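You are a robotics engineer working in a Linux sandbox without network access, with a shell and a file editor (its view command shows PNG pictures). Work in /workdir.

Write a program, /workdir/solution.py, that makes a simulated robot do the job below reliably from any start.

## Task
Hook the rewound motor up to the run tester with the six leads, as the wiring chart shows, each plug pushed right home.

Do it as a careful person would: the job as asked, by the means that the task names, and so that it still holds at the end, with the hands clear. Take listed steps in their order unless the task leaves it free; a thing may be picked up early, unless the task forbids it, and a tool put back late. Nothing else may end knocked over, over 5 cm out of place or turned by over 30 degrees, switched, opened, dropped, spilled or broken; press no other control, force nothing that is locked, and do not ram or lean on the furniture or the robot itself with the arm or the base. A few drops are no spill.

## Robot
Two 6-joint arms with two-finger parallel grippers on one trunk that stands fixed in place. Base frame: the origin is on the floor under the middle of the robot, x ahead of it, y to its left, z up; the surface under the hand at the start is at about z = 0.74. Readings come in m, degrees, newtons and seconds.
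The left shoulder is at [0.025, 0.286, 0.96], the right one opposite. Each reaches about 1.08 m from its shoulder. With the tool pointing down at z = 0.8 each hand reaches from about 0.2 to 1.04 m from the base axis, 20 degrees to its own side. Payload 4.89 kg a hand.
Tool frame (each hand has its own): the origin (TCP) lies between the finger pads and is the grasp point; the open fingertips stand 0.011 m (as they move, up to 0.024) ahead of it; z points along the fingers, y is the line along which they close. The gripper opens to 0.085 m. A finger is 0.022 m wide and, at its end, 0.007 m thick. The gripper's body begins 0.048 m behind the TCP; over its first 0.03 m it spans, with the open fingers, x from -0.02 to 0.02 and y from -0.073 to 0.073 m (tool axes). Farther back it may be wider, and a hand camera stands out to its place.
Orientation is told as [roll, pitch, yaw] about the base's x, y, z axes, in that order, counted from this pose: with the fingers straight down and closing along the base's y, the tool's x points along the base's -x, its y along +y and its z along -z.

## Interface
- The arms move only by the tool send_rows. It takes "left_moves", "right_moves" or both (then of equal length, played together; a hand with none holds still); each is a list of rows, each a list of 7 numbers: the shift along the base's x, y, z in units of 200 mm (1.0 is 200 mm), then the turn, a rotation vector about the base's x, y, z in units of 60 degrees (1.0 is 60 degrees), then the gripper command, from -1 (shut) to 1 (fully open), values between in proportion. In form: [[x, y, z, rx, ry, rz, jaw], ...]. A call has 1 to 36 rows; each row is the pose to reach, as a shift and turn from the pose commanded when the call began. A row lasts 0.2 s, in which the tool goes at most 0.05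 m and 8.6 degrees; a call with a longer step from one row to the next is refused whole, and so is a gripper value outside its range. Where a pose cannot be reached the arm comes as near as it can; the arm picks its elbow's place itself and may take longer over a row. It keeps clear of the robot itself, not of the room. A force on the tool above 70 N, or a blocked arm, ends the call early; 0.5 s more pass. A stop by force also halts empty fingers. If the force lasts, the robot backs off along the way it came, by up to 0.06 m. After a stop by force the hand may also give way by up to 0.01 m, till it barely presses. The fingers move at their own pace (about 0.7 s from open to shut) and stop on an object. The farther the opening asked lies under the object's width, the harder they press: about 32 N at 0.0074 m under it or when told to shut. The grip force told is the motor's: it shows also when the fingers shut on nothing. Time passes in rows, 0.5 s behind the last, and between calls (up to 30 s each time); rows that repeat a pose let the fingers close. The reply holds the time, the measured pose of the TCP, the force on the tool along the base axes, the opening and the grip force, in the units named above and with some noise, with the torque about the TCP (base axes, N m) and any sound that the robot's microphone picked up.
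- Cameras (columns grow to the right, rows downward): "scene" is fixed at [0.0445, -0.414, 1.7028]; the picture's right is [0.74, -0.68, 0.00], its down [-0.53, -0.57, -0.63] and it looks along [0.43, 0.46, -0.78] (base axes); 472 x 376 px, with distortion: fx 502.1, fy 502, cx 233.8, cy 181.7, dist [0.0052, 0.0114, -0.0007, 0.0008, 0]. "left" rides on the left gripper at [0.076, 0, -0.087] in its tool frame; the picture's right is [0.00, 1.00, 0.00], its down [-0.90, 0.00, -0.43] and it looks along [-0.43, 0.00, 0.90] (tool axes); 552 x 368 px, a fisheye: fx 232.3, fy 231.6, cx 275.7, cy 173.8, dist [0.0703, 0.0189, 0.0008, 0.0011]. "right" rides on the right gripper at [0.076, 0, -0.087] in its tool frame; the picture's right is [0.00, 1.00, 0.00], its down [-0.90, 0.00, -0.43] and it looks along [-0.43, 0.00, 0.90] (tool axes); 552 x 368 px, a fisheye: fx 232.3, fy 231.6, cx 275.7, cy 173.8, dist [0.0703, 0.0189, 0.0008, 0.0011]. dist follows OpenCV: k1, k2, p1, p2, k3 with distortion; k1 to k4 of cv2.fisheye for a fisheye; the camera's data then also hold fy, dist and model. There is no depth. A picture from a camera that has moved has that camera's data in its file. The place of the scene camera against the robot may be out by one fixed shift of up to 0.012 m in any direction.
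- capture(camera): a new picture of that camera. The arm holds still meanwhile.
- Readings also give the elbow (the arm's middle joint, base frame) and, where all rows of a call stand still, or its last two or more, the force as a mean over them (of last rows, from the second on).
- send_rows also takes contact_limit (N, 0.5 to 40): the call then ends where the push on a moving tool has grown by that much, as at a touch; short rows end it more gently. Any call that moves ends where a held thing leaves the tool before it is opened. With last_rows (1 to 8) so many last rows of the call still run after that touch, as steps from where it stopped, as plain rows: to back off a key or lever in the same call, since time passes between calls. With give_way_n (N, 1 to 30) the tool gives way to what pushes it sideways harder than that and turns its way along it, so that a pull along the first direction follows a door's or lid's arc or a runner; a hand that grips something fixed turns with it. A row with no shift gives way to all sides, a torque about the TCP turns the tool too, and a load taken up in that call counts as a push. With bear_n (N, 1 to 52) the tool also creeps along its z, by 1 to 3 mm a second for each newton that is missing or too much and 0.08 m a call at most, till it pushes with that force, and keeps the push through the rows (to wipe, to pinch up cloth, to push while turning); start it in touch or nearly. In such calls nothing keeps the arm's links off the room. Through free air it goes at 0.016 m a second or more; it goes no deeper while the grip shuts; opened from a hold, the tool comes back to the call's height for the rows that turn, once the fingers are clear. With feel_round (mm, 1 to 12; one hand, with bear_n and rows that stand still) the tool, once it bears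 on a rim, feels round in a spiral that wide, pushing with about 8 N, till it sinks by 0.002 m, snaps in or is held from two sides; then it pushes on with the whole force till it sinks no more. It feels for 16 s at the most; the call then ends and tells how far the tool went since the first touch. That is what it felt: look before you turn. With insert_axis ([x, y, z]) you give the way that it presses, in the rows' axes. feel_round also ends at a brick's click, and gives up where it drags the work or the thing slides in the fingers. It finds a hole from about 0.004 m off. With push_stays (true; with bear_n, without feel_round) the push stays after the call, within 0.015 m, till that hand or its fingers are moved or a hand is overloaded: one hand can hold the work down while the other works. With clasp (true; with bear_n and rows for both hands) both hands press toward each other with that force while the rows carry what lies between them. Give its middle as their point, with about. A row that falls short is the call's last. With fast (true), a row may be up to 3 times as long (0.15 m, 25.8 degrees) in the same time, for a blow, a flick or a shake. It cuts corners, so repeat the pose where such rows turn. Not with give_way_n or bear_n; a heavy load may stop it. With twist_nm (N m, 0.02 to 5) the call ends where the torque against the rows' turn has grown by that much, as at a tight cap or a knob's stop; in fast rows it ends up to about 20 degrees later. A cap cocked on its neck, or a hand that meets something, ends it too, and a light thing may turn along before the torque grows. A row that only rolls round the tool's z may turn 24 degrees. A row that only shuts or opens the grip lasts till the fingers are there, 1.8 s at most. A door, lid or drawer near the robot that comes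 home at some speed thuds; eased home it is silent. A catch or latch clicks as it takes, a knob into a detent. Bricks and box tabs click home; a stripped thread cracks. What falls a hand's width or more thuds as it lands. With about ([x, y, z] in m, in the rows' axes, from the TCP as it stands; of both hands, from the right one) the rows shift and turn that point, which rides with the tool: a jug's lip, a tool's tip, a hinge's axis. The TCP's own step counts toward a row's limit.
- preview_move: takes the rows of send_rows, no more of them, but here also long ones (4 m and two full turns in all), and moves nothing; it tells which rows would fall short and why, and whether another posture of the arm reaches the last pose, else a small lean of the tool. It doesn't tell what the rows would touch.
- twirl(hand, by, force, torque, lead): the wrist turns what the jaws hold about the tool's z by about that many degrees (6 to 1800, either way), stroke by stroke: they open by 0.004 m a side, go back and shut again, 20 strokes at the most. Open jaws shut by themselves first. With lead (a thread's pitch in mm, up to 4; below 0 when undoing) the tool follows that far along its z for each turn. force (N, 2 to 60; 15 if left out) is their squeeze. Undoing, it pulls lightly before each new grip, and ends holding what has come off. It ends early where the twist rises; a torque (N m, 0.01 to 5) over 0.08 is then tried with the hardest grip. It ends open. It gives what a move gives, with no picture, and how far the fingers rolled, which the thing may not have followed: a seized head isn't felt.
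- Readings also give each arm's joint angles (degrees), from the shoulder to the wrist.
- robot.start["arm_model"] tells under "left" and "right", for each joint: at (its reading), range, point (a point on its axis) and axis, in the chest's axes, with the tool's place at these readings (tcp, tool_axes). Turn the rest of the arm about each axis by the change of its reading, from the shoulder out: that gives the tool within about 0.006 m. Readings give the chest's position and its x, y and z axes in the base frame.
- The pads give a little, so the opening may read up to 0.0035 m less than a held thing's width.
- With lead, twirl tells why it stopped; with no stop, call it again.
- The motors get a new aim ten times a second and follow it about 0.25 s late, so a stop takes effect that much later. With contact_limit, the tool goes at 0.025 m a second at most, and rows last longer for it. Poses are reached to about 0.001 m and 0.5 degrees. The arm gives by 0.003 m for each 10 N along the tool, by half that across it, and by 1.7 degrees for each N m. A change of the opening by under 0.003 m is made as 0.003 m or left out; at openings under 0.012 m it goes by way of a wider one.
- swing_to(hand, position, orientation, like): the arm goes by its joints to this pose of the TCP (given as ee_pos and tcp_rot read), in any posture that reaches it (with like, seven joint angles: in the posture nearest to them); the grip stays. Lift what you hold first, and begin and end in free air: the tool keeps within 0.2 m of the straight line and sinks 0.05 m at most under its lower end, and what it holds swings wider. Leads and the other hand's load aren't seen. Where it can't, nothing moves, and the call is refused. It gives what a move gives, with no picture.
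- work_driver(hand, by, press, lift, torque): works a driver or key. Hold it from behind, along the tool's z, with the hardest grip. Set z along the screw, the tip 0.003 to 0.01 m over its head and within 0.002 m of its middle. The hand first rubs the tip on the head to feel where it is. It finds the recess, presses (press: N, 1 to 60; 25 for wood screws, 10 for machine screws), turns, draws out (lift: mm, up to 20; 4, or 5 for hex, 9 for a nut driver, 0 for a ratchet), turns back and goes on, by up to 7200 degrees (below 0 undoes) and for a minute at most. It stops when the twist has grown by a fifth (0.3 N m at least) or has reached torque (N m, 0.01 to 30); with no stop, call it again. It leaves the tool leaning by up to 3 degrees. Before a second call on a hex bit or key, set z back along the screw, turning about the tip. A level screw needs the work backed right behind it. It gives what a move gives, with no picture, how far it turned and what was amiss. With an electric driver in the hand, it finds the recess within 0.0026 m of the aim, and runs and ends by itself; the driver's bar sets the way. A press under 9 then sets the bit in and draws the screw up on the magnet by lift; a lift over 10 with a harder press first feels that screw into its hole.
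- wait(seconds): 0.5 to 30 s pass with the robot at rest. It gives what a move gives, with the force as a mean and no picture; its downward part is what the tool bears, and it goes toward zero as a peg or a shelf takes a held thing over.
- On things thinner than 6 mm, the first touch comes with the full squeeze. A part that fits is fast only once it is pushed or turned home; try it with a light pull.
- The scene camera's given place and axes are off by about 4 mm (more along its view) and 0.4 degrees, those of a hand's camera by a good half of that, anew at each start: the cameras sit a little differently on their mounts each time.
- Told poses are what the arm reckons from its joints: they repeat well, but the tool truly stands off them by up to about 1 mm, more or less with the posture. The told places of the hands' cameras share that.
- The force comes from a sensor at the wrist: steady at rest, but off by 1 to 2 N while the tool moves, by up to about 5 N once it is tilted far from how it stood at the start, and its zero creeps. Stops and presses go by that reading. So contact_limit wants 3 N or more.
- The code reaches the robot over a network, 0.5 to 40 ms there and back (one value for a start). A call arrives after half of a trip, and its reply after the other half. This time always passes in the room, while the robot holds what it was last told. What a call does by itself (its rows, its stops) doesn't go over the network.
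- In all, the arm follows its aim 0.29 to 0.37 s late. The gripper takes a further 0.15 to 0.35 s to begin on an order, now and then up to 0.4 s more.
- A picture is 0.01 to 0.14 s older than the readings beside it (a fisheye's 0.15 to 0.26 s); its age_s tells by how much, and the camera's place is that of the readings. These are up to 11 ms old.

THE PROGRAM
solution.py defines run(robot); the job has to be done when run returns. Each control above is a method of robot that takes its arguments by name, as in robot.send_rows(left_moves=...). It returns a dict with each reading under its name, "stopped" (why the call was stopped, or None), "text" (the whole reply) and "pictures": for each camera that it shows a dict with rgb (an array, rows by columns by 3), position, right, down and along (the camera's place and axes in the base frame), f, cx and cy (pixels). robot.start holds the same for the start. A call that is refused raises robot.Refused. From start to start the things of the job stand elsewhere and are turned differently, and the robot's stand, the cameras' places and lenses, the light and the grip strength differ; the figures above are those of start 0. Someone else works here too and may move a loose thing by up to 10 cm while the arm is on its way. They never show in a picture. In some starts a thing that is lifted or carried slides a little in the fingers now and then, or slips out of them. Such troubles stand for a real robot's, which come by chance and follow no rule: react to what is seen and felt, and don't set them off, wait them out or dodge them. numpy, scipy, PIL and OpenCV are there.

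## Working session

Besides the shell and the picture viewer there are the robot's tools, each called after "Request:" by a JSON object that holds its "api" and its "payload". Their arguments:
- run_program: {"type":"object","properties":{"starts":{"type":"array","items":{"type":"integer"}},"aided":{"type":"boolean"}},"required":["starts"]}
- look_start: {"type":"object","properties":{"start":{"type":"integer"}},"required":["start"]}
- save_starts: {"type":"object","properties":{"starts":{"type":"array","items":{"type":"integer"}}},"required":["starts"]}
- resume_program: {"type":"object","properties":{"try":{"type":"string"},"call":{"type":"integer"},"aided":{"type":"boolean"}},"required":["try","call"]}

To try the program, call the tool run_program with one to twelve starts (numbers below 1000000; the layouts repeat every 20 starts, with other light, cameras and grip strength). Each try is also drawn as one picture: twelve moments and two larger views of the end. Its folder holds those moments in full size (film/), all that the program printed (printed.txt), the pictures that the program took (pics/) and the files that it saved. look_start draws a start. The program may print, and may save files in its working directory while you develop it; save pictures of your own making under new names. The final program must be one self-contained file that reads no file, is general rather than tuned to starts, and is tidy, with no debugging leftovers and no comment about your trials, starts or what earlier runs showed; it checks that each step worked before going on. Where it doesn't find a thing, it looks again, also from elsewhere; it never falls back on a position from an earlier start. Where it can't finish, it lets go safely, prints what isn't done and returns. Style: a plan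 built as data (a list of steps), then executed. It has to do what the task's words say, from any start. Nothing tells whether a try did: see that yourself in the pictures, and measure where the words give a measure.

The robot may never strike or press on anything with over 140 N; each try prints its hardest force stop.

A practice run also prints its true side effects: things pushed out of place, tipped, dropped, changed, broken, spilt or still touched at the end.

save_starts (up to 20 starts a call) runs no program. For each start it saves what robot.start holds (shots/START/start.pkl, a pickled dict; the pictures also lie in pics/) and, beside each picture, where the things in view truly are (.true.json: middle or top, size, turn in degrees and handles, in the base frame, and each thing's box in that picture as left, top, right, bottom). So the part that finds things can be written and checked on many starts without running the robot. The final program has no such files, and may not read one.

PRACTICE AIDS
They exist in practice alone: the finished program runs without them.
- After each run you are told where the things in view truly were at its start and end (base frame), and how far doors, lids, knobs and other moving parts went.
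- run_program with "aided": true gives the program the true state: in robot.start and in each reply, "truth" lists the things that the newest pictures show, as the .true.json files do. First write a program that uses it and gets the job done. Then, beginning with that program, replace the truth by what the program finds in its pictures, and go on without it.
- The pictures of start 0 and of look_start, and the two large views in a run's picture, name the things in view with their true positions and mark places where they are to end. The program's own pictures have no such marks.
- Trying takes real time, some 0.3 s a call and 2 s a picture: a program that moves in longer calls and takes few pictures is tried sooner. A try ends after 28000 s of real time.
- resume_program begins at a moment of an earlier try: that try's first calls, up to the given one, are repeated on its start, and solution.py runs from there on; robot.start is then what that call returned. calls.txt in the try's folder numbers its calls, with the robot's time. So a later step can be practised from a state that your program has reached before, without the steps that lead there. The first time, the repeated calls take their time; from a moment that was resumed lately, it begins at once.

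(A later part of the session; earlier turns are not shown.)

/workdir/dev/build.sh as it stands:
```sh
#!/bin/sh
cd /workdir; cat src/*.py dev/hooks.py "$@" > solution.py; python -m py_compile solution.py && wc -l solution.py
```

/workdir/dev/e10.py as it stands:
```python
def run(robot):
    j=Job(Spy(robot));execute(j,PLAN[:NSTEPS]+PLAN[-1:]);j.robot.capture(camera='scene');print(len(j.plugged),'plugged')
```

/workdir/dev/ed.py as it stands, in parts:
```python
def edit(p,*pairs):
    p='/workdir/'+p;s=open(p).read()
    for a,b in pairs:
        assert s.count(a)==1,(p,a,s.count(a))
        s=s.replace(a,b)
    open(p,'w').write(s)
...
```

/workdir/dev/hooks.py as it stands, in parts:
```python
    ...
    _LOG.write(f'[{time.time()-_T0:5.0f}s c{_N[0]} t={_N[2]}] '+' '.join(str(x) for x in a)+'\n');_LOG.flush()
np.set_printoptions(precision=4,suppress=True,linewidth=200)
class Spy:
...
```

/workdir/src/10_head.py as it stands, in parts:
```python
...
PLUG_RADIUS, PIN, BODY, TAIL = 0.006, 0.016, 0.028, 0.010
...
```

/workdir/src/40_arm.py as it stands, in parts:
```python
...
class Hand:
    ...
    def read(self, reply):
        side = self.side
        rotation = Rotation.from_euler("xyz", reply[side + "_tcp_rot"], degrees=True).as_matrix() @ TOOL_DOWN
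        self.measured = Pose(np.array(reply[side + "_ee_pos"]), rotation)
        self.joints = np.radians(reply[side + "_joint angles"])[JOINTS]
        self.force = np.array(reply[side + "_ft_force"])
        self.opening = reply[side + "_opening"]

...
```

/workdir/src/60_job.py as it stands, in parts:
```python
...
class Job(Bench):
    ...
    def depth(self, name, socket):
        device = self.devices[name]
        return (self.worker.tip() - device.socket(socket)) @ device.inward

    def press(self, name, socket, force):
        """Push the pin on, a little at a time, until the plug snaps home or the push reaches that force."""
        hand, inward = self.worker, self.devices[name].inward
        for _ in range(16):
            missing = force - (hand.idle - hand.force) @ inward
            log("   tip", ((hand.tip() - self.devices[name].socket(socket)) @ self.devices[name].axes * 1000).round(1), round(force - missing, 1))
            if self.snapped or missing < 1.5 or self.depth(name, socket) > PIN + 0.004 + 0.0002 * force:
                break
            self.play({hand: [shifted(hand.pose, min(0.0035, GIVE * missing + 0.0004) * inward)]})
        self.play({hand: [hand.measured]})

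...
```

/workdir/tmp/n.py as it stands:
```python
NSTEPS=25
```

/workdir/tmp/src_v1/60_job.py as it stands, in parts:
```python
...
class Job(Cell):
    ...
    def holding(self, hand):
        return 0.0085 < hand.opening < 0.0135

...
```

View /workdir/tmp/m.png

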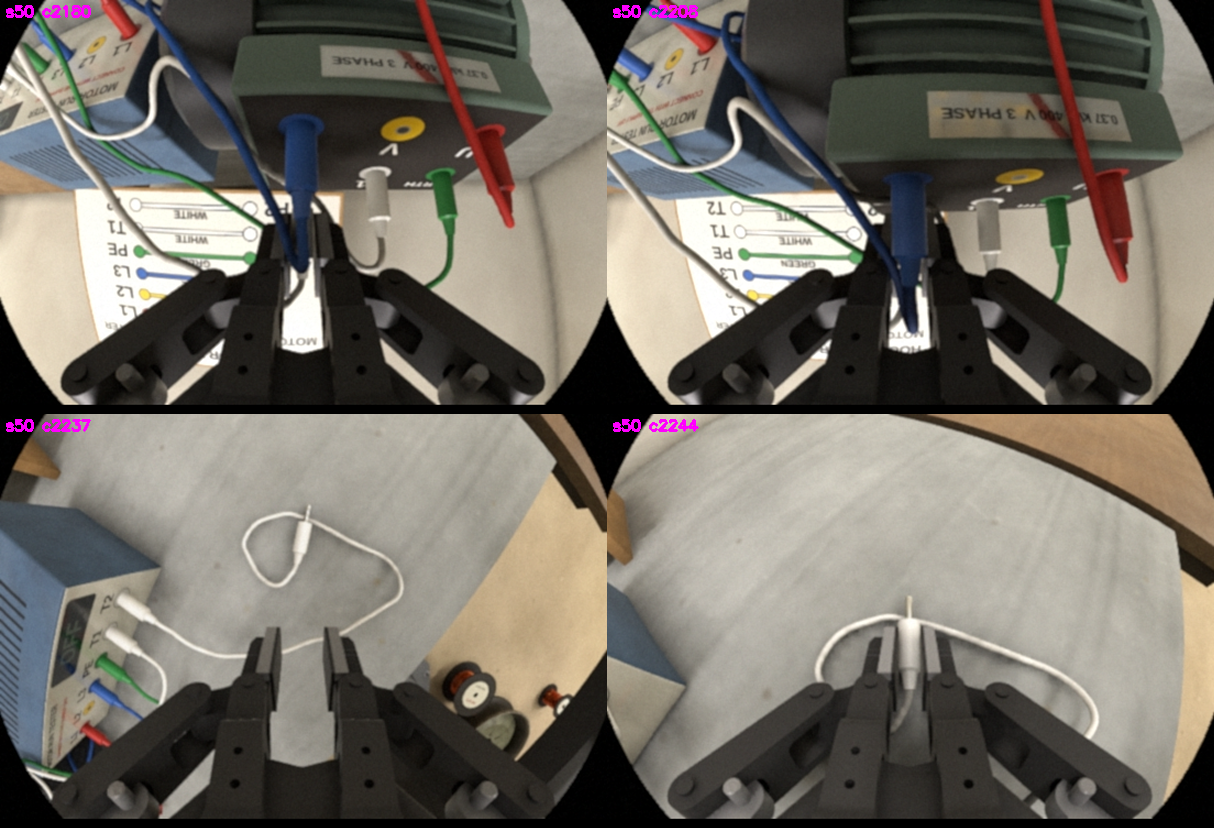

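```bash
cd /workdir && cat > tmp/piv7.py <<'EOF'
import pickle,numpy as np,cv2
rows=pickle.load(open('/workdir/tmp/miss2.pkl','rb'))
M=[r for r in rows if 'motor' in r['name'] and r['g'][0]=='55']
bad=[r for r in M if not r['ok']];good=[r for r in M if r['ok']]
rs=np.random.RandomState(0);good=[good[i] for i in rs.permutation(len(good))[:22]]
def tile(r):
    S=np.clip(r['S'].astype(np.float32),0,255).astype(np.uint8)[10:290,14:83];S=cv2.resize(S,None,fx=1.55,fy=1.55)
    for u in(0,16,44,54):y=int(((u+12)*4-10)*1.55);cv2.line(S,(0,y),(14,y),(255,0,255));cv2.line(S,(92,y),(107,y),(255,0,255))
    cv2.putText(S,r['run'].split('start')[1]+(' ok' if r['ok'] else ' NO'),(2,12),0,.45,(255,0,255),1);return S
T=[tile(r) for r in bad];T+=[T[0]*0]*(11-len(T));T+=[tile(r) for r in good]
cv2.imwrite('/workdir/tmp/m.png',np.vstack([np.hstack(T[i:i+11]) for i in(0,11,22)])[:,:,::-1])
EOF
python tmp/piv7.py
```

```text
(no output)
```

View /workdir/tmp/m.png

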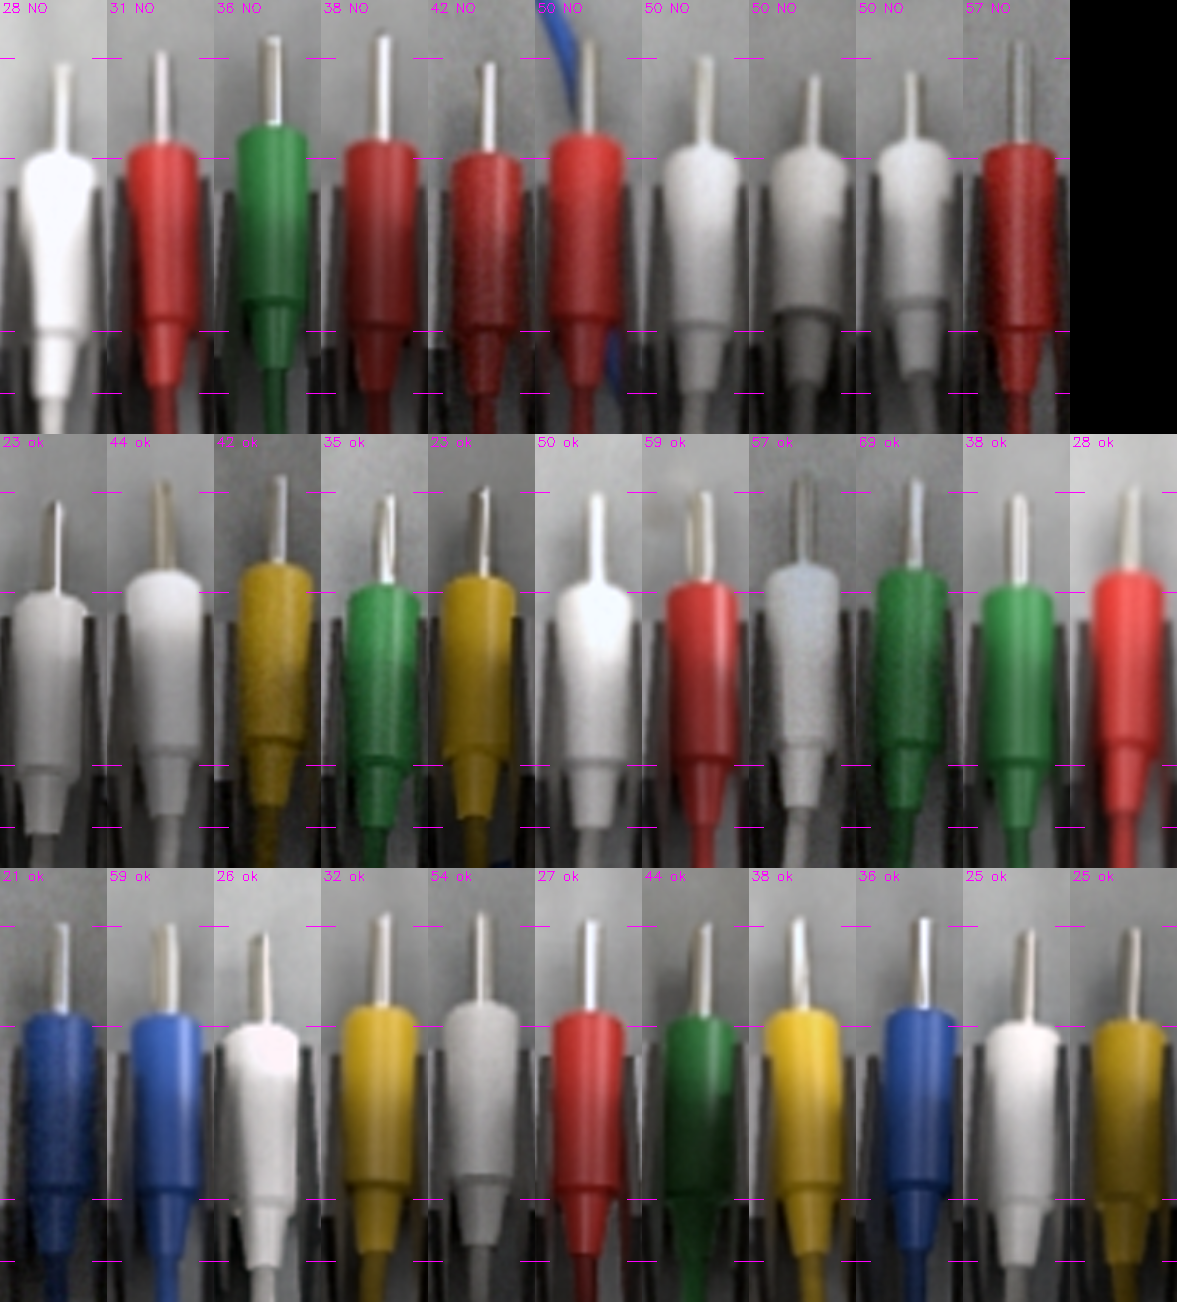

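```bash
cd /workdir && python - <<'EOF'
exec(open('/workdir/dev/ed.py').read())
edit('src/60_job.py',
("""            if self.snapped or missing < 1.5 or self.depth(name, socket) > PIN + 0.004 + 0.0002 * force:
                break
""","""            too_deep = self.depth(name, socket) > PIN + 0.004 + 0.0002 * force
            if self.snapped or missing < 1.5 or too_deep or not hand.holding():
                break
"""))
import re
for f in ('src/60_job.py','src/70_plan.py'):
    s=open(f).read()
    s=re.sub(r'^( +)(self\.look\(hand\)|self\.robot\.capture\(camera="scene"\)|job\.robot\.capture\(camera="scene"\))$',r'\1log_picture(\2)',s,flags=re.M)
    open(f,'w').write(s)
s=open('dev/hooks.py').read()
s=s.replace("np.set_printoptions","def log_picture(p):pass\nnp.set_printoptions",1);open('dev/hooks.py','w').write(s)
EOF
grep -n "log_picture" src/*.py; grep -n "self.look(\|capture(" src/*.py | grep -v log_picture; cat tmp/all.sh; head -c 600 tmp/sim.py
```

```text
src/60_job.py:231:        log_picture(self.look(hand))
src/60_job.py:361:        log_picture(self.robot.capture(camera="scene"))
src/60_job.py:461:        log_picture(self.look(hand))
src/60_job.py:503:            log_picture(self.look(hand))
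src/60_job.py:515:        log_picture(self.look(hand))
src/70_plan.py:28:            log_picture(job.robot.capture(camera="scene"))
src/50_cell.py:40:        return View(self.robot.capture(camera=hand.side)["pictures"][hand.side], hand.mount)
src/55_bench.py:32:            views += [(hand.side, self.look(hand)) for hand in self.hands.values()]
src/55_bench.py:66:                yield self.look(hand)
src/55_bench.py:123:        flat = Flat(self.look(hand), point, half, self.devices.values())
src/55_bench.py:168:        sightings = self.free_discs(device, [self.look(hand)])
src/55_bench.py:183:                views.append(self.look(hand))
cd /workdir; a=${1:-0}; n=${2:-10}; (python tmp/sim.py $(seq $a $((a+n-1))) > tmp/o1.txt 2>&1 &  python tmp/sim.py $(seq $((a+n)) $((a+2*n-1))) > tmp/o2.txt 2>&1; wait); cat tmp/o1.txt tmp/o2.txt | sed "s/'_clearest', 'clearest'//; s/there is no clear way/NCW/; s/array//g; s/ sim [0-9]* s, cpu [0-9]* s//; s/'second white'/w2/g; s/'first white'/w1/g; s/'//g" | awk '/^[0-9]/{printf "%s ",$0;next}{print "\n"$0}'
# offline kinematic dry run of the plan
exec(open('/workdir/dev/load.py').read())
L=pickle.load(open('/workdir/tmp/lay.pkl','rb'))
VERB=os.environ.get('V');OUT=[]
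def log(*a):
    if VERB or a[0]=='SETBACK':OUT.append(' '.join(str(x) for x in a))
class Refused(Exception):pass
class Fake:
    Refused=Refused
    def __init__(s,n):
        s.start=pickle.load(open(f'/workdir/shots/{n%20}/start.pkl','rb'));s.t=0
        s.h={k:Hand(s,k) for k in('left','right')};s.o={k:.085 for k in s.h};s.job=None;s.mingap=(9,'')
    def capture(s,**k):pass
    def preview_move(s,**k):return {'text':'every row i
```

```bash
cd /workdir && cat src/55_bench.py
```

```text
# ---------------------------------------------------------------- keeping track of what lies on the bench

NARROW = 0.021
GROUND = Grid((0.1, 1.0), (-0.8, 0.8), TABLE + PLUG_RADIUS, 0.005)
# Where to look for a lost plug, from the point midway between the devices.
SWEEP = ((-0.13, -0.44), (-0.15, -0.24), (-0.15, -0.04), (-0.15, 0.16), (-0.12, -0.56), (0.05, -0.42), (-0.15, 0.36),
         (0.04, 0.4), (0.02, 0.0))
# From where a device is looked at once plugs stand in it: (azimuth, tilt) of the hand.
LOOKS = {"motor": ((30, 12), (100, 12), (170, 12)), "tester": ((0, 35), (-50, 25), (50, 25))}


class Bench(Cell):
    """Looking: where the devices stand and where the leads lie."""

    def __init__(self, robot):
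        super().__init__(robot)
        self.loose = {lead: [] for lead in LEADS}
        self.last_seen = {}
        self.searches = 0
        self.lying = {colour: np.zeros(GROUND.shape, bool) for colour in COLOURS}

    def survey(self):
        """Find both devices, measure how the hands' cameras sit, and note where the leads lie."""
        for hand in self.hands.values():
            hand.set_opening(NARROW)
        views = []
        for x, y in ((0.46, 0.21), (0.62, 0.27), (0.78, 0.21), (0.40, 0.4), (0.62, 0.16)):
            self.travel({hand: Pose(np.array([x, y * side, 1.04]), facing(180, 0))
                         for hand, side in zip(self.hands.values(), (1, -1))})
            views += [(hand.side, self.look(hand)) for hand in self.hands.values()]
            found = {name: locate_device(name, [view for _, view in views]) for name in MODELS if len(views) > 2}
            if found and all(found.values()):
                break
        else:
            raise Setback("the motor or the tester is not to be seen")
        self.devices, overviews = found, list(views)
        for hand in self.hands.values():
            views += [(hand.side, view) for view in self.circle_devices(hand)]
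        mounts, self.devices = calibrate(self.devices, [
            (side, name, sighting) for side, view in views for name, device in self.devices.items()
            for sighting in find_discs(view, device, 0.009)])
        for side, mount in mounts.items():
            self.hands[side].mount = mount
        log("mounts", mounts, {n: d.pose for n, d in self.devices.items()})
        flats = [Flat(view.remounted(mounts[side]), view.position, 0.36, self.devices.values())
                 for side, view in overviews]
        for flat in reversed(flats):
            self.note_cords(flat)
        self.sort_plugs(flats)
        log("loose", {k: [(p.centre[:2], round(p.azimuth), round(p.score, 2)) for p in v] for k, v in self.loose.items()})

    def circle_devices(self, hand):
        """Close views of both devices from several sides."""
        motor, tester = self.devices["motor"], self.devices["tester"]
        panel, face = motor.point(0, 0, motor.model.height), tester.point(-0.06, 0, tester.model.height)
        side = 1 if hand.side == "left" else -1
        stations = [(face, 0.17, tester.pose[2], 40), (face, 0.2, tester.pose[2] + 60 * side, 25),
                    (panel, 0.17, 30 * side, 12), (panel, 0.17, 100 * side, 12), (panel, 0.18, 180, 5)]
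        self.park(self.other(hand))
        for target, distance, azimuth, tilt in stations:
            pose = viewpoint(target, distance, facing(azimuth, tilt))
            if self.room_at(hand, pose) > 0.02:
                self.travel({hand: pose})
                yield self.look(hand)

    def on_bench(self, points):
        x, y, _ = np.moveaxis(points - self.middle(), -1, 0)
        return (-0.32 < x) & (x < 0.17) & (np.abs(y) < 0.66)

    def sort_plugs(self, flats):
        """Give each lead the plugs of its colour that lie together; of like leads, the right one comes first."""
        for colour in COLOURS:
            plugs = distinct([plug for flat in flats for plug in flat.plugs(colour) if self.on_bench(plug.centre)], 0.011)
            leads, groups = [lead for lead in LEADS if LEADS[lead].colour == colour], []
            while plugs and len(groups) < len(leads):
                near = [np.linalg.norm(plug.centre - plugs[0].centre) < 0.15 for plug in plugs]
                groups.append([plug for plug, close in zip(plugs, near) if close][:2])
                plugs = [plug for plug, close in zip(plugs, near) if not close]
            self.loose.update(zip(leads, sorted(groups, key=lambda group: group[0].centre[1])))

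    def note_cords(self, flat):
        points = GROUND.points()
        seen = flat.grid.read(flat.seen.astype(np.float32), points) > 0.9
        for colour, lying in self.lying.items():
            lying[seen] = flat.grid.read(cv2.dilate(flat.maps[colour], flat.grid.disc(0.005)), points)[seen] > 0.5

    def note_plugs(self, lead, flat):
        """Bring the lead's known loose plugs up to date with a view; returns those that it shows."""
        eye, colour = flat.view.position, LEADS[lead].colour
        taken = [self.devices[name].socket(socket) - 0.016 * self.devices[name].inward for name, socket in self.plugged
                 if MODELS[name].sockets[socket][2] == colour]
        taken += [plug.centre for other in LEADS if other != lead for plug in self.loose[other] if plug.colour == colour]
        shown = [plug for plug in flat.plugs(colour) if self.on_bench(plug.centre) and plug.score > 0.75
                 and all(np.linalg.norm(np.cross(unit(plug.centre - eye), point - eye)) > 0.018 for point in taken)]
        unseen = [plug for plug in self.loose[lead] if not flat.shows(plug.centre)]
        self.loose[lead] = distinct(shown + unseen, 0.011)[:2 - len(self.plugged_ends(lead))]
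        log("shown", lead, [(p.centre[:2], round(p.azimuth), round(p.score, 2)) for p in flat.plugs(colour)])
        return [plug for plug in self.loose[lead] if any(plug is other for other in shown)]

    def plugged_ends(self, lead):
        return [name for name in MODELS if (name, getattr(LEADS[lead], name)) in self.plugged]

    def vantage(self, hand, point, azimuth):
        """A pose from which the hand sees the point from straight above, or None."""
        poses = (viewpoint(point, distance, facing(azimuth + change, 12))
                 for change in (0, 30, -30, 60, -60, 100, -100, 140, -140, 180) for distance in (0.23, 0.28, 0.34))
        return next((pose for pose in poses if self.room_at(hand, pose, cords=True) > 0.02), None)

    def viewer(self, point, azimuth):
        """A hand that can look down on the point, or None."""
        hands = sorted(self.hands.values(), key=lambda hand: (hand.side == "left") == (point[1] < self.middle()[1] + 0.12))
        return next((hand for hand in hands if self.vantage(hand, point, azimuth)), None)

    def inspect(self, hand, point, azimuth, half=0.16):
        """A flat view of the bench round the point."""
        pose = self.vantage(hand, point, azimuth)
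        if pose is None:
            raise Setback("a place on the bench cannot be looked at")
        self.park(self.other(hand))
        self.travel({hand: pose}, height=pose.position[2])
        flat = Flat(self.look(hand), point, half, self.devices.values())
        self.note_cords(flat)
        return flat

    def search(self, lead):
        """Look for the lead's loose plugs where it was last seen, then all over the bench; returns whether one shows."""
        places = [self.middle() + (x, y, PLUG_RADIUS) for x, y in SWEEP]
        if lead in self.last_seen:
            last = np.r_[self.last_seen[lead][:2], GROUND.z]
            places = [last] + sorted(places, key=lambda place: np.linalg.norm(place - last))
        self.searches += 1
        azimuth = 90 * (self.searches % 2)
        for place in places:
            viewer = self.viewer(place, azimuth)
            with suppress(Setback):
                if viewer and self.note_plugs(lead, self.inspect(viewer, place, azimuth, 0.25)):
                    return True
        return False

    def free_bench(self, lead):
        """A map of the distance from the cords of other colours."""
        others = np.any([lying for colour, lying in self.lying.items() if colour != LEADS[lead].colour], axis=0)
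        return cv2.distanceTransform((~others).astype(np.uint8), cv2.DIST_L2, 5) * GROUND.step

    def bare_cord(self, lead, avoid):
        """The spot where the lead's cord lies most in the open, away from the spots to avoid; or None."""
        lying = self.lying[LEADS[lead].colour] & self.on_bench(GROUND.points())
        points = GROUND.points()[lying]
        worth = np.minimum(self.free_bench(lead)[lying], 0.04)
        worth += 0.4 * np.min([np.minimum(device.distance(points), 0.1) for device in self.devices.values()], axis=0)
        worth -= 0.15 * np.linalg.norm((points - self.last_seen.get(lead, self.middle()))[:, :2], axis=1)
        if self.plugged_ends(lead):
            reach = np.linalg.norm(points - self.devices["tester"].socket(LEADS[lead].tester), axis=1)
            worth = np.where(reach > 0.14, worth + 0.35 * reach, -np.inf)
        for spot, radius in avoid:
            worth[np.linalg.norm((points - spot)[:, :2], axis=1) < radius] = -np.inf
        return points[np.argmax(worth)] if np.isfinite(worth).any() else None

    def free_discs(self, device, views):
        return [sighting for view in views for sighting in find_discs(view, device, 0.009)
                if (device.name, sighting[1]) not in self.plugged]

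    def correct(self, hand, name):
        """Correct a device's place by what the hand sees of its free sockets now; returns whether it sees any."""
        device = self.devices[name]
        sightings = self.free_discs(device, [self.look(hand)])
        self.devices[name], agreeing = fit_device(device, sightings, 0.5)
        log("recheck", [s[1] for s in sightings], agreeing, (self.devices[name].pose - device.pose) * (1000, 1000, 1))
        return agreeing > 0

    def check(self, hand, name):
        """Look at a device's free sockets; unless they are where expected, find its place anew from several sides."""
        device, views = self.devices[name], []
        target = device.point(0, 0, device.model.height) - 0.03 * device.inward * (1, 1, 0)
        for azimuth, tilt in LOOKS[name]:
            poses = (viewpoint(target, distance, facing(azimuth, tilt)) for distance in (0.25, 0.29))
            pose = next((pose for pose in poses if self.room_at(hand, pose, cords=True) > 0.02), None)
            if pose:
                self.park(self.other(hand))
                self.travel({hand: pose}, height=pose.position[2])
                views.append(self.look(hand))
                sightings = self.free_discs(device, views)
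                fitted, agreeing = fit_device(device, sightings, 0.2)
                log("check", name, [s[1] for s in sightings], agreeing, (fitted.pose - device.pose) * (1000, 1000, 1))
                if agreeing and max(np.linalg.norm(fitted.socket(s[1]) - device.socket(s[1])) for s in sightings) < 0.002:
                    return
        if views:
            self.devices[name] = fitted if agreeing >= 2 else locate_device(name, views) or device
```

```bash
cd /workdir && sed -i 's/^class Refused(Exception):pass/def log_picture(p):pass\nclass Refused(Exception):pass/' tmp/sim.py && N=2 sh tmp/all.sh 0 10 | cut -c1-300; sh dev/build.sh dev/e10.py tmp/n.py; cp solution.py tmp/full_031.py
```

```text
0 [] 1 [w2] 2 [w2] 3 [w2] 4 [w2] 5 [] 6 [w2] 7 [w2] 8 [w2] 9 [green, w2] 10 [w2] 11 [w2] 12 [w2] 13 [w2] 14 [] 15 [w2] 16 [w2] 17 [red, w2] 18 [w2] 19 [w2] 
1755 solution.py
```

Request:
{"api": "run_program", "payload": {"starts": [70,62,55,41,43,45,46,47,48,51,52,56]}}

```text
start 70: the program ran to its end; ended at 1359 s after 938 calls; force stops 0; side effects: none; picture: runs/031_start70/film.png
truly, at the start (base frame, m): red lead middle [0.688, -0.221, 0.742]; red plug middle [0.633, -0.08, 0.746], turned -167.0 degrees; red plug middle [0.672, -0.071, 0.746], turned 14.0 degrees; yellow lead middle [0.491, 0.253, 0.742]; yellow plug middle [0.549, 0.113, 0.746], turned 16.0 degrees; yellow plug middle [0.511, 0.103, 0.746], turned 16.0 degrees; blue lead middle [0.69, -0.441, 0.742]; blue plug middle [0.552, -0.378, 0.746], turned -122.0 degrees; blue plug middle [0.573, -0.344, 0.746], turned 59.0 degrees; green lead middle [0.67, 0.26, 0.742]; green plug middle [0.653, 0.11, 0.746], turned -14.0 degrees; green plug middle [0.614, 0.12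, 0.746], turned 167.0 degrees; white lead middle [0.608, -0.123, 0.742]; white plug middle [0.574, 0.024, 0.746], turned -175.0 degrees; white plug middle [0.614, 0.028, 0.746], turned 6.0 degrees; white lead middle [0.872, 0.49, 0.742]
truly, at the end (base frame, m): red lead middle [0.775, 0.099, 0.866]; red plug middle [0.736, 0.204, 0.902], turned -25.0 degrees; red plug middle [0.726, -0.003, 0.792], turned -88.0 degrees; yellow lead middle [0.675, 0.099, 0.815]; yellow plug middle [0.727, -0.039, 0.792], turned 91.0 degrees; yellow plug middle [0.733, 0.162, 0.902], turned -5.0 degrees; blue lead middle [0.732, 0.027, 0.83]; blue plug middle [0.73, 0.12, 0.902], turned -3.0 degrees; blue plug middle [0.728, -0.075, 0.792], turned 91.0 degrees; green lead middle [0.747, 0.043, 0.868]; green plug middle [0.782, 0.201, 0.902], turned 11.0 degrees; green plug middle [0.728, -0.111, 0.792], turned 91.0 degrees; white lead middle [0.71, 0.019, 0.852]; white plug middle [0.729, -0.147, 0.792], turned 91.0 degrees; white plug middle [0.779, 0.159, 0.902], turned -164.0 degrees; white lead middle [0.725, -0.024, 0.848]
12 plugged

start 62: the program ran to its end; ended at 1084 s after 763 calls; force stops 0; side effects: none; picture: runs/031_start62/film.png
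truly, at the start (base frame, m): red lead middle [0.52, -0.223, 0.742]; red plug middle [0.509, -0.072, 0.746], turned 177.0 degrees; red plug middle [0.549, -0.074, 0.746], turned -2.0 degrees; yellow lead middle [0.449, 0.16, 0.742]; yellow plug middle [0.463, 0.011, 0.746], turned -2.0 degrees; yellow plug middle [0.422, 0.01, 0.746], turned -5.0 degrees; blue lead middle [0.718, -0.419, 0.742]; blue plug middle [0.591, -0.501, 0.746], turned -65.0 degrees; blue plug middle [0.574, -0.465, 0.746], turned 116.0 degrees; green lead middle [0.498, 0.214, 0.743]; green plug middle [0.535, 0.061, 0.746], turned -171.0 degrees; green plug middle [0.496, 0.069, 0.746], turned -175.0 degrees; white lead middle [0.366, -0.253, 0.727]; white plug middle [0.392, -0.107, 0.746], turned -22.0 degrees; white plug middle [0.43, -0.122, 0.746], turned -22.0 degrees; white lead middle [0.74, 0.282, 0.742]
truly, at the end (base frame, m): red lead middle [0.556, 0.04, 0.816]; red plug middle [0.573, -0.105, 0.792], turned -72.0 degrees; red plug middle [0.625, 0.13, 0.902], turned -10.0 degrees; yellow lead middle [0.557, -0.022, 0.817]; yellow plug middle [0.581, -0.14, 0.792], turned 97.0 degrees; yellow plug middle [0.623, 0.088, 0.902], turned -41.0 degrees; blue lead middle [0.552, -0.054, 0.813]; blue plug middle [0.588, -0.176, 0.792], turned -78.0 degrees; blue plug middle [0.62, 0.046, 0.902], turned -39.0 degrees; green lead middle [0.624, -0.07, 0.883]; green plug middle [0.671, 0.127, 0.902], turned 17.0 degrees; green plug middle [0.596, -0.211, 0.792], turned -78.0 degrees; white lead middle [0.612, -0.094, 0.87]; white plug middle [0.669, 0.085, 0.902], turned 120.0 degrees; white plug middle [0.603, -0.246, 0.792], turned -78.0 degrees; white lead middle [0.586, -0.115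, 0.847]
12 plugged

start 55: the program ran to its end; ended at 1393 s after 999 calls; force stops 0; side effects: none; picture: runs/031_start55/film.png
truly, at the start (base frame, m): red lead middle [0.54, -0.324, 0.742]; red plug middle [0.531, -0.179, 0.746], turned -173.0 degrees; red plug middle [0.57, -0.174, 0.746], turned 9.0 degrees; yellow lead middle [0.509, 0.113, 0.742]; yellow plug middle [0.559, -0.03, 0.746], turned 10.0 degrees; yellow plug middle [0.519, -0.038, 0.746], turned -167.0 degrees; blue lead middle [0.701, -0.461, 0.742]; blue plug middle [0.559, -0.408, 0.746], turned -118.0 degrees; blue plug middle [0.578, -0.373, 0.746], turned 63.0 degrees; green lead middle [0.58, 0.216, 0.743]; green plug middle [0.56, 0.066, 0.746], turned -15.0 degrees; green plug middle [0.522, 0.077, 0.746], turned 82.0 degrees; white lead middle [0.374, -0.138, 0.739]; white plug middle [0.42, 0.005, 0.746], turned -26.0 degrees; white plug middle [0.456, -0.012, 0.746], turned -26.0 degrees; white lead middle [0.593, 0.309, 0.743]
truly, at the end (base frame, m): red lead middle [0.588, 0.085, 0.812]; red plug middle [0.637, -0.056, 0.792], turned -89.0 degrees; red plug middle [0.646, 0.155, 0.902], turned -1.0 degrees; yellow lead middle [0.568, 0.044, 0.816]; yellow plug middle [0.648, 0.113, 0.902], turned 149.0 degrees; yellow plug middle [0.637, -0.092, 0.792], turned 89.0 degrees; blue lead middle [0.602, 0.006, 0.814]; blue plug middle [0.638, -0.128, 0.792], turned 90.0 degrees; blue plug middle [0.65, 0.071, 0.902], turned -19.0 degrees; green lead middle [0.653, -0.002, 0.867]; green plug middle [0.639, -0.164, 0.792], turned 91.0 degrees; green plug middle [0.692, 0.157, 0.902], turned -156.0 degrees; white lead middle [0.654, -0.043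, 0.866]; white plug middle [0.694, 0.115, 0.902], turned 1.0 degrees; white plug middle [0.639, -0.2, 0.792], turned 89.0 degrees; white lead middle [0.65, -0.084, 0.868]
12 plugged

start 41: the program ran to its end; ended at 1271 s after 877 calls; force stops 0; side effects: none; picture: runs/031_start41/film.png
truly, at the start (base frame, m): red lead middle [0.537, -0.189, 0.742]; red plug middle [0.558, -0.043, 0.746], turned 174.0 degrees; red plug middle [0.597, -0.047, 0.746], turned -14.0 degrees; yellow lead middle [0.479, 0.18, 0.742]; yellow plug middle [0.515, 0.033, 0.746], turned 6.0 degrees; yellow plug middle [0.476, 0.029, 0.746], turned -173.0 degrees; blue lead middle [0.788, -0.326, 0.742]; blue plug middle [0.674, -0.426, 0.746], turned -57.0 degrees; blue plug middle [0.652, -0.393, 0.746], turned 125.0 degrees; green lead middle [0.598, 0.224, 0.742]; green plug middle [0.591, 0.073, 0.746], turned -11.0 degrees; green plug middle [0.551, 0.08, 0.746], turned 170.0 degrees; white lead middle [0.536, -0.231, 0.744]; white plug middle [0.46, -0.098, 0.746], turned -156.0 degrees; white plug middle [0.49, -0.092, 0.746], turned -156.0 degrees; white lead middle [0.764, 0.405, 0.742]
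truly, at the end (base frame, m): red lead middle [0.622, 0.09, 0.823]; red plug middle [0.654, -0.056, 0.792], turned 94.0 degrees; red plug middle [0.683, 0.153, 0.902], turned 14.0 degrees; yellow lead middle [0.625, 0.051, 0.814]; yellow plug middle [0.657, -0.092, 0.792], turned 94.0 degrees; yellow plug middle [0.692, 0.112, 0.902], turned -20.0 degrees; blue lead middle [0.674, -0.055, 0.868]; blue plug middle [0.702, 0.071, 0.902], turned 13.0 degrees; blue plug middle [0.66, -0.128, 0.792], turned 94.0 degrees; green lead middle [0.679, -0.006, 0.875]; green plug middle [0.728, 0.163, 0.902], turned 13.0 degrees; green plug middle [0.663, -0.164, 0.792], turned 94.0 degrees; white lead middle [0.683, -0.041, 0.869]; white plug middle [0.737, 0.123, 0.906], turned -14.0 degrees; white plug middle [0.665, -0.2, 0.792], turned 94.0 degrees; white lead middle [0.669, -0.074, 0.875]
12 plugged

start 43: the program ran to its end; ended at 1030 s after 744 calls; force stops 0; side effects: none; picture: runs/031_start43/film.png
truly, at the start (base frame, m): red lead middle [0.516, -0.193, 0.744]; red plug middle [0.506, -0.071, 0.746], turned -149.0 degrees; red plug middle [0.54, -0.05, 0.746], turned -150.0 degrees; yellow lead middle [0.428, 0.245, 0.742]; yellow plug middle [0.454, 0.096, 0.746], turned 2.0 degrees; yellow plug middle [0.414, 0.094, 0.746], turned -177.0 degrees; blue lead middle [0.587, -0.379, 0.742]; blue plug middle [0.44, -0.412, 0.746], turned -84.0 degrees; blue plug middle [0.437, -0.373, 0.746], turned 86.0 degrees; green lead middle [0.574, 0.176, 0.742]; green plug middle [0.541, 0.029, 0.746], turned -20.0 degrees; green plug middle [0.504, 0.042, 0.746], turned 161.0 degrees; white lead middle [0.541, -0.284, 0.744]; white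 plug middle [0.434, -0.175, 0.746], turned -146.0 degrees; white plug middle [0.466, -0.154, 0.746], turned -96.0 degrees; white lead middle [0.664, 0.448, 0.742]
truly, at the end (base frame, m): red lead middle [0.64, 0.017, 0.86]; red plug middle [0.636, -0.039, 0.792], turned -96.0 degrees; red plug middle [0.659, 0.171, 0.902], turned 166.0 degrees; yellow lead middle [0.591, 0.071, 0.816]; yellow plug middle [0.632, -0.075, 0.792], turned 81.0 degrees; yellow plug middle [0.655, 0.13, 0.902], turned -1.0 degrees; blue lead middle [0.589, 0.037, 0.812]; blue plug middle [0.627, -0.11, 0.792], turned -96.0 degrees; blue plug middle [0.651, 0.088, 0.902], turned -135.0 degrees; green lead middle [0.634, -0.009, 0.864]; green plug middle [0.705, 0.167, 0.902], turned 15.0 degrees; green plug middle [0.623, -0.146, 0.792], turned -96.0 degrees; white lead middle [0.633, -0.025, 0.877]; white plug middle [0.619, -0.182, 0.792], turned 84.0 degrees; white plug middle [0.701, 0.125, 0.902], turned -23.0 degrees; white lead middle [0.61, -0.045, 0.843]
12 plugged

start 45: the program ran to its end; ended at 1107 s after 780 calls; force stops 0; side effects: none; picture: runs/031_start45/film.png
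truly, at the start (base frame, m): red lead middle [0.527, -0.291, 0.742]; red plug middle [0.51, -0.141, 0.746], turned 179.0 degrees; red plug middle [0.55, -0.142, 0.746], turned 0.0 degrees; yellow lead middle [0.33, 0.14, 0.74]; yellow plug middle [0.403, 0.008, 0.746], turned 22.0 degrees; yellow plug middle [0.365, -0.007, 0.746], turned 22.0 degrees; blue lead middle [0.65, -0.452, 0.742]; blue plug middle [0.5, -0.462, 0.746], turned -94.0 degrees; blue plug middle [0.502, -0.423, 0.746], turned 87.0 degrees; green lead middle [0.518, 0.148, 0.742]; green plug middle [0.507, -0.003, 0.746], turned -12.0 degrees; green plug middle [0.468, 0.005, 0.746], turned 169.0 degrees; white lead middle [0.395, -0.236, 0.742]; white plug middle [0.384, -0.085, 0.746], turned 176.0 degrees; white plug middle [0.424, -0.088, 0.746], turned -3.0 degrees; white lead middle [0.563, 0.371, 0.742]
truly, at the end (base frame, m): red lead middle [0.585, -0.024, 0.85]; red plug middle [0.59, -0.087, 0.792], turned 88.0 degrees; red plug middle [0.598, 0.128, 0.902], turned 173.0 degrees; yellow lead middle [0.536, -0.014, 0.815]; yellow plug middle [0.589, -0.123, 0.792], turned 88.0 degrees; yellow plug middle [0.592, 0.086, 0.902], turned -5.0 degrees; blue lead middle [0.534, -0.022, 0.817]; blue plug middle [0.588, -0.159, 0.792], turned -75.0 degrees; blue plug middle [0.586, 0.044, 0.902], turned -17.0 degrees; green lead middle [0.59, -0.036, 0.864]; green plug middle [0.644, 0.121, 0.902], turned -25.0 degrees; green plug middle [0.588, -0.195, 0.792], turned 88.0 degrees; white lead middle [0.594, -0.075, 0.867]; white plug middle [0.638, 0.079, 0.902], turned -3.0 degrees; white plug middle [0.587, -0.231, 0.792], turned -91.0 degrees; white lead middle [0.574, -0.097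, 0.845]
12 plugged

start 46: the program ran to its end; ended at 1263 s after 897 calls; force stops 0; side effects: none; picture: runs/031_start46/film.png
truly, at the start (base frame, m): red lead middle [0.503, -0.219, 0.742]; red plug middle [0.553, -0.077, 0.746], turned 152.0 degrees; red plug middle [0.59, -0.094, 0.746], turned -28.0 degrees; yellow lead middle [0.519, 0.238, 0.745]; yellow plug middle [0.517, 0.09, 0.746], turned -7.0 degrees; yellow plug middle [0.477, 0.094, 0.746], turned 174.0 degrees; blue lead middle [0.656, -0.372, 0.742]; blue plug middle [0.515, -0.428, 0.746], turned -76.0 degrees; blue plug middle [0.506, -0.39, 0.746], turned 105.0 degrees; green lead middle [0.433, 0.125, 0.742]; green plug middle [0.504, -0.008, 0.746], turned 20.0 degrees; green plug middle [0.466, -0.022, 0.746], turned -159.0 degrees; white lead middle [0.41, -0.269, 0.742]; white plug middle [0.427, -0.116, 0.746], turned 169.0 degrees; white plug middle [0.464, -0.132, 0.746], turned -17.0 degrees; white lead middle [0.664, 0.43, 0.742]
truly, at the end (base frame, m): red lead middle [0.576, 0.047, 0.818]; red plug middle [0.656, 0.123, 0.902], turned 180.0 degrees; red plug middle [0.636, -0.093, 0.792], turned -67.0 degrees; yellow lead middle [0.59, 0.028, 0.812]; yellow plug middle [0.634, -0.128, 0.792], turned 84.0 degrees; yellow plug middle [0.658, 0.081, 0.902], turned 56.0 degrees; blue lead middle [0.618, -0.024, 0.816]; blue plug middle [0.631, -0.164, 0.792], turned 85.0 degrees; blue plug middle [0.661, 0.039, 0.902], turned -132.0 degrees; green lead middle [0.638, -0.03, 0.856]; green plug middle [0.628, -0.2, 0.792], turned 84.0 degrees; green plug middle [0.702, 0.126, 0.902], turned -129.0 degrees; white lead middle [0.656, -0.076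, 0.868]; white plug middle [0.704, 0.084, 0.902], turned 4.0 degrees; white plug middle [0.626, -0.236, 0.792], turned -94.0 degrees; white lead middle [0.635, -0.097, 0.847]
12 plugged

start 47: the program ran to its end; ended at 1269 s after 861 calls; force stops 0; side effects: none; picture: runs/031_start47/film.png
truly, at the start (base frame, m): red lead middle [0.421, -0.33, 0.742]; red plug middle [0.437, -0.188, 0.746], turned -178.0 degrees; red plug middle [0.477, -0.187, 0.746], turned 4.0 degrees; yellow lead middle [0.343, 0.251, 0.742]; yellow plug middle [0.346, 0.103, 0.746], turned -7.0 degrees; yellow plug middle [0.305, 0.102, 0.746], turned -92.0 degrees; blue lead middle [0.596, -0.341, 0.742]; blue plug middle [0.453, -0.387, 0.746], turned -80.0 degrees; blue plug middle [0.445, -0.348, 0.746], turned 101.0 degrees; green lead middle [0.392, 0.172, 0.742]; green plug middle [0.407, 0.017, 0.746], turned 1.0 degrees; green plug middle [0.368, 0.027, 0.746], turned 1.0 degrees; white lead middle [0.365, -0.242, 0.742]; white plug middle [0.329, -0.1, 0.746], turned -162.0 degrees; white plug middle [0.367, -0.088, 0.746], turned 19.0 degrees; white lead middle [0.632, 0.397, 0.742]
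truly, at the end (base frame, m): red lead middle [0.497, 0.064, 0.827]; red plug middle [0.546, -0.055, 0.792], turned 84.0 degrees; red plug middle [0.559, 0.18, 0.902], turned -55.0 degrees; yellow lead middle [0.485, 0.075, 0.824]; yellow plug middle [0.544, -0.091, 0.792], turned -94.0 degrees; yellow plug middle [0.547, 0.14, 0.903], turned 108.0 degrees; blue lead middle [0.488, 0.02, 0.818]; blue plug middle [0.541, -0.127, 0.792], turned -94.0 degrees; blue plug middle [0.534, 0.1, 0.902], turned -9.0 degrees; green lead middle [0.531, -0.001, 0.864]; green plug middle [0.539, -0.163, 0.792], turned 85.0 degrees; green plug middle [0.603, 0.166, 0.902], turned -144.0 degrees; white lead middle [0.527, -0.047, 0.866]; white plug middle [0.59, 0.126, 0.902], turned 1.0 degrees; white plug middle [0.536, -0.199, 0.792], turned -94.0 degrees; white lead middle [0.523, -0.067, 0.846]
12 plugged

start 48: the program ran to its end; ended at 1737 s after 1198 calls; force stops 0; side effects: none; picture: runs/031_start48/film.png
truly, at the start (base frame, m): red lead middle [0.522, -0.146, 0.742]; red plug middle [0.498, 0.004, 0.746], turned -179.0 degrees; red plug middle [0.538, 0.005, 0.746], turned 3.0 degrees; yellow lead middle [0.471, 0.312, 0.742]; yellow plug middle [0.466, 0.162, 0.746], turned -7.0 degrees; yellow plug middle [0.426, 0.166, 0.746], turned 169.0 degrees; blue lead middle [0.583, -0.268, 0.742]; blue plug middle [0.448, -0.336, 0.746], turned -71.0 degrees; blue plug middle [0.435, -0.299, 0.746], turned 109.0 degrees; green lead middle [0.527, 0.248, 0.742]; green plug middle [0.538, 0.097, 0.746], turned -1.0 degrees; green plug middle [0.5, 0.1, 0.746], turned -7.0 degrees; white lead middle [0.368, -0.177, 0.732]; white plug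 middle [0.433, -0.041, 0.746], turned -36.0 degrees; white plug middle [0.465, -0.065, 0.746], turned -36.0 degrees; white lead middle [0.613, 0.489, 0.742]
truly, at the end (base frame, m): red lead middle [0.547, 0.15, 0.813]; red plug middle [0.599, 0.0, 0.792], turned 87.0 degrees; red plug middle [0.607, 0.198, 0.902], turned 10.0 degrees; yellow lead middle [0.542, 0.109, 0.812]; yellow plug middle [0.597, -0.036, 0.792], turned 76.0 degrees; yellow plug middle [0.608, 0.156, 0.902], turned 5.0 degrees; blue lead middle [0.555, 0.078, 0.818]; blue plug middle [0.596, -0.072, 0.792], turned 87.0 degrees; blue plug middle [0.61, 0.114, 0.902], turned 41.0 degrees; green lead middle [0.568, 0.053, 0.853]; green plug middle [0.595, -0.108, 0.792], turned -93.0 degrees; green plug middle [0.653, 0.2, 0.902], turned -13.0 degrees; white lead middle [0.61, -0.026, 0.851]; white plug middle [0.654, 0.158, 0.902], turned 93.0 degrees; white plug middle [0.593, -0.144, 0.792], turned -92.0 degrees; white lead middle [0.6, -0.01, 0.845]
12 plugged

start 51: the program ran to its end; ended at 1270 s after 866 calls; force stops 0; side effects: none; picture: runs/031_start51/film.png
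truly, at the start (base frame, m): red lead middle [0.516, -0.144, 0.744]; red plug middle [0.549, 0.004, 0.746], turned -24.0 degrees; red plug middle [0.584, -0.011, 0.746], turned -169.0 degrees; yellow lead middle [0.498, 0.361, 0.742]; yellow plug middle [0.5, 0.21, 0.746], turned -7.0 degrees; yellow plug middle [0.46, 0.215, 0.746], turned 174.0 degrees; blue lead middle [0.71, -0.302, 0.742]; blue plug middle [0.564, -0.34, 0.746], turned -83.0 degrees; blue plug middle [0.559, -0.3, 0.746], turned 98.0 degrees; green lead middle [0.62, 0.279, 0.742]; green plug middle [0.644, 0.13, 0.746], turned 1.0 degrees; green plug middle [0.604, 0.128, 0.746], turned -178.0 degrees; white lead middle [0.518, -0.045, 0.743]; white plug middle [0.477, 0.086, 0.746], turned -7.0 degrees; white plug middle [0.516, 0.116, 0.746], turned -172.0 degrees; white lead middle [0.749, 0.535, 0.742]
truly, at the end (base frame, m): red lead middle [0.658, 0.115, 0.853]; red plug middle [0.725, 0.26, 0.902], turned 153.0 degrees; red plug middle [0.62, 0.046, 0.792], turned -89.0 degrees; yellow lead middle [0.636, 0.128, 0.841]; yellow plug middle [0.621, 0.01, 0.792], turned 90.0 degrees; yellow plug middle [0.721, 0.218, 0.902], turned -1.0 degrees; blue lead middle [0.632, 0.099, 0.829]; blue plug middle [0.622, -0.026, 0.792], turned 90.0 degrees; blue plug middle [0.718, 0.176, 0.902], turned -41.0 degrees; green lead middle [0.677, 0.097, 0.874]; green plug middle [0.771, 0.256, 0.902], turned 26.0 degrees; green plug middle [0.622, -0.062, 0.792], turned 91.0 degrees; white lead middle [0.662, 0.058, 0.871]; white plug middle [0.623, -0.098, 0.792], turned -89.0 degrees; white plug middle [0.767, 0.214, 0.902], turned -165.0 degrees; white lead middle [0.661, 0.025, 0.869]
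12 plugged

start 52: the program ran to its end; ended at 1118 s after 772 calls; force stops 0; side effects: none; picture: runs/031_start52/film.png
truly, at the start (base frame, m): red lead middle [0.53, -0.179, 0.745]; red plug middle [0.488, -0.033, 0.746], turned -177.0 degrees; red plug middle [0.527, -0.031, 0.746], turned 4.0 degrees; yellow lead middle [0.412, 0.298, 0.742]; yellow plug middle [0.428, 0.148, 0.746], turned -2.0 degrees; yellow plug middle [0.388, 0.149, 0.746], turned 179.0 degrees; blue lead middle [0.679, -0.296, 0.742]; blue plug middle [0.529, -0.316, 0.746], turned -90.0 degrees; blue plug middle [0.529, -0.276, 0.746], turned 92.0 degrees; green lead middle [0.549, 0.22, 0.742]; green plug middle [0.567, 0.068, 0.746], turned -12.0 degrees; green plug middle [0.528, 0.076, 0.746], turned 169.0 degrees; white lead middle [0.485, -0.142, 0.742]; white plug middle [0.402, -0.015, 0.746], turned -155.0 degrees; white plug middle [0.438, 0.002, 0.746], turned 27.0 degrees; white lead middle [0.736, 0.527, 0.742]
truly, at the end (base frame, m): red lead middle [0.576, 0.188, 0.817]; red plug middle [0.649, 0.267, 0.902], turned -176.0 degrees; red plug middle [0.65, 0.044, 0.792], turned 80.0 degrees; yellow lead middle [0.598, 0.163, 0.814]; yellow plug middle [0.644, 0.009, 0.792], turned 80.0 degrees; yellow plug middle [0.651, 0.225, 0.902], turned -2.0 degrees; blue lead middle [0.596, 0.125, 0.811]; blue plug middle [0.638, -0.027, 0.792], turned 80.0 degrees; blue plug middle [0.653, 0.183, 0.902], turned -31.0 degrees; green lead middle [0.649, 0.11, 0.864]; green plug middle [0.695, 0.269, 0.902], turned 18.0 degrees; green plug middle [0.632, -0.062, 0.792], turned 80.0 degrees; white lead middle [0.654, 0.077, 0.848]; white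 plug middle [0.697, 0.227, 0.902], turned 12.0 degrees; white plug middle [0.626, -0.098, 0.792], turned 80.0 degrees; white lead middle [0.637, 0.043, 0.839]
12 plugged

start 56: the program ran to its end; ended at 1073 s after 757 calls; force stops 0; side effects: none; picture: runs/031_start56/film.png
truly, at the start (base frame, m): red lead middle [0.441, -0.188, 0.742]; red plug middle [0.423, -0.038, 0.746], turned 179.0 degrees; red plug middle [0.463, -0.039, 0.746], turned 0.0 degrees; yellow lead middle [0.334, 0.187, 0.742]; yellow plug middle [0.369, 0.04, 0.746], turned 6.0 degrees; yellow plug middle [0.329, 0.036, 0.746], turned -173.0 degrees; blue lead middle [0.617, -0.559, 0.742]; blue plug middle [0.486, -0.484, 0.746], turned -148.0 degrees; blue plug middle [0.511, -0.452, 0.746], turned 53.0 degrees; green lead middle [0.475, 0.249, 0.742]; green plug middle [0.465, 0.098, 0.746], turned -11.0 degrees; green plug middle [0.426, 0.105, 0.746], turned 170.0 degrees; white lead middle [0.34, -0.204, 0.742]; white plug middle [0.321, -0.054, 0.746], turned 180.0 degrees; white plug middle [0.361, -0.054, 0.746], turned 1.0 degrees; white lead middle [0.521, 0.411, 0.742]
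truly, at the end (base frame, m): red lead middle [0.493, 0.103, 0.813]; red plug middle [0.568, 0.155, 0.902], turned -169.0 degrees; red plug middle [0.549, -0.048, 0.792], turned 77.0 degrees; yellow lead middle [0.5, 0.069, 0.812]; yellow plug middle [0.541, -0.083, 0.792], turned -101.0 degrees; yellow plug middle [0.572, 0.113, 0.902], turned -119.0 degrees; blue lead middle [0.508, 0.031, 0.812]; blue plug middle [0.533, -0.118, 0.792], turned 76.0 degrees; blue plug middle [0.576, 0.071, 0.902], turned -120.0 degrees; green lead middle [0.552, 0.003, 0.856]; green plug middle [0.614, 0.159, 0.902], turned 155.0 degrees; green plug middle [0.526, -0.153, 0.792], turned -102.0 degrees; white lead middle [0.562, -0.032, 0.867]; white plug middle [0.618, 0.117, 0.902], turned 26.0 degrees; white plug middle [0.518, -0.188, 0.792], turned 77.0 degrees; white lead middle [0.531, -0.049, 0.848]
12 plugged
```

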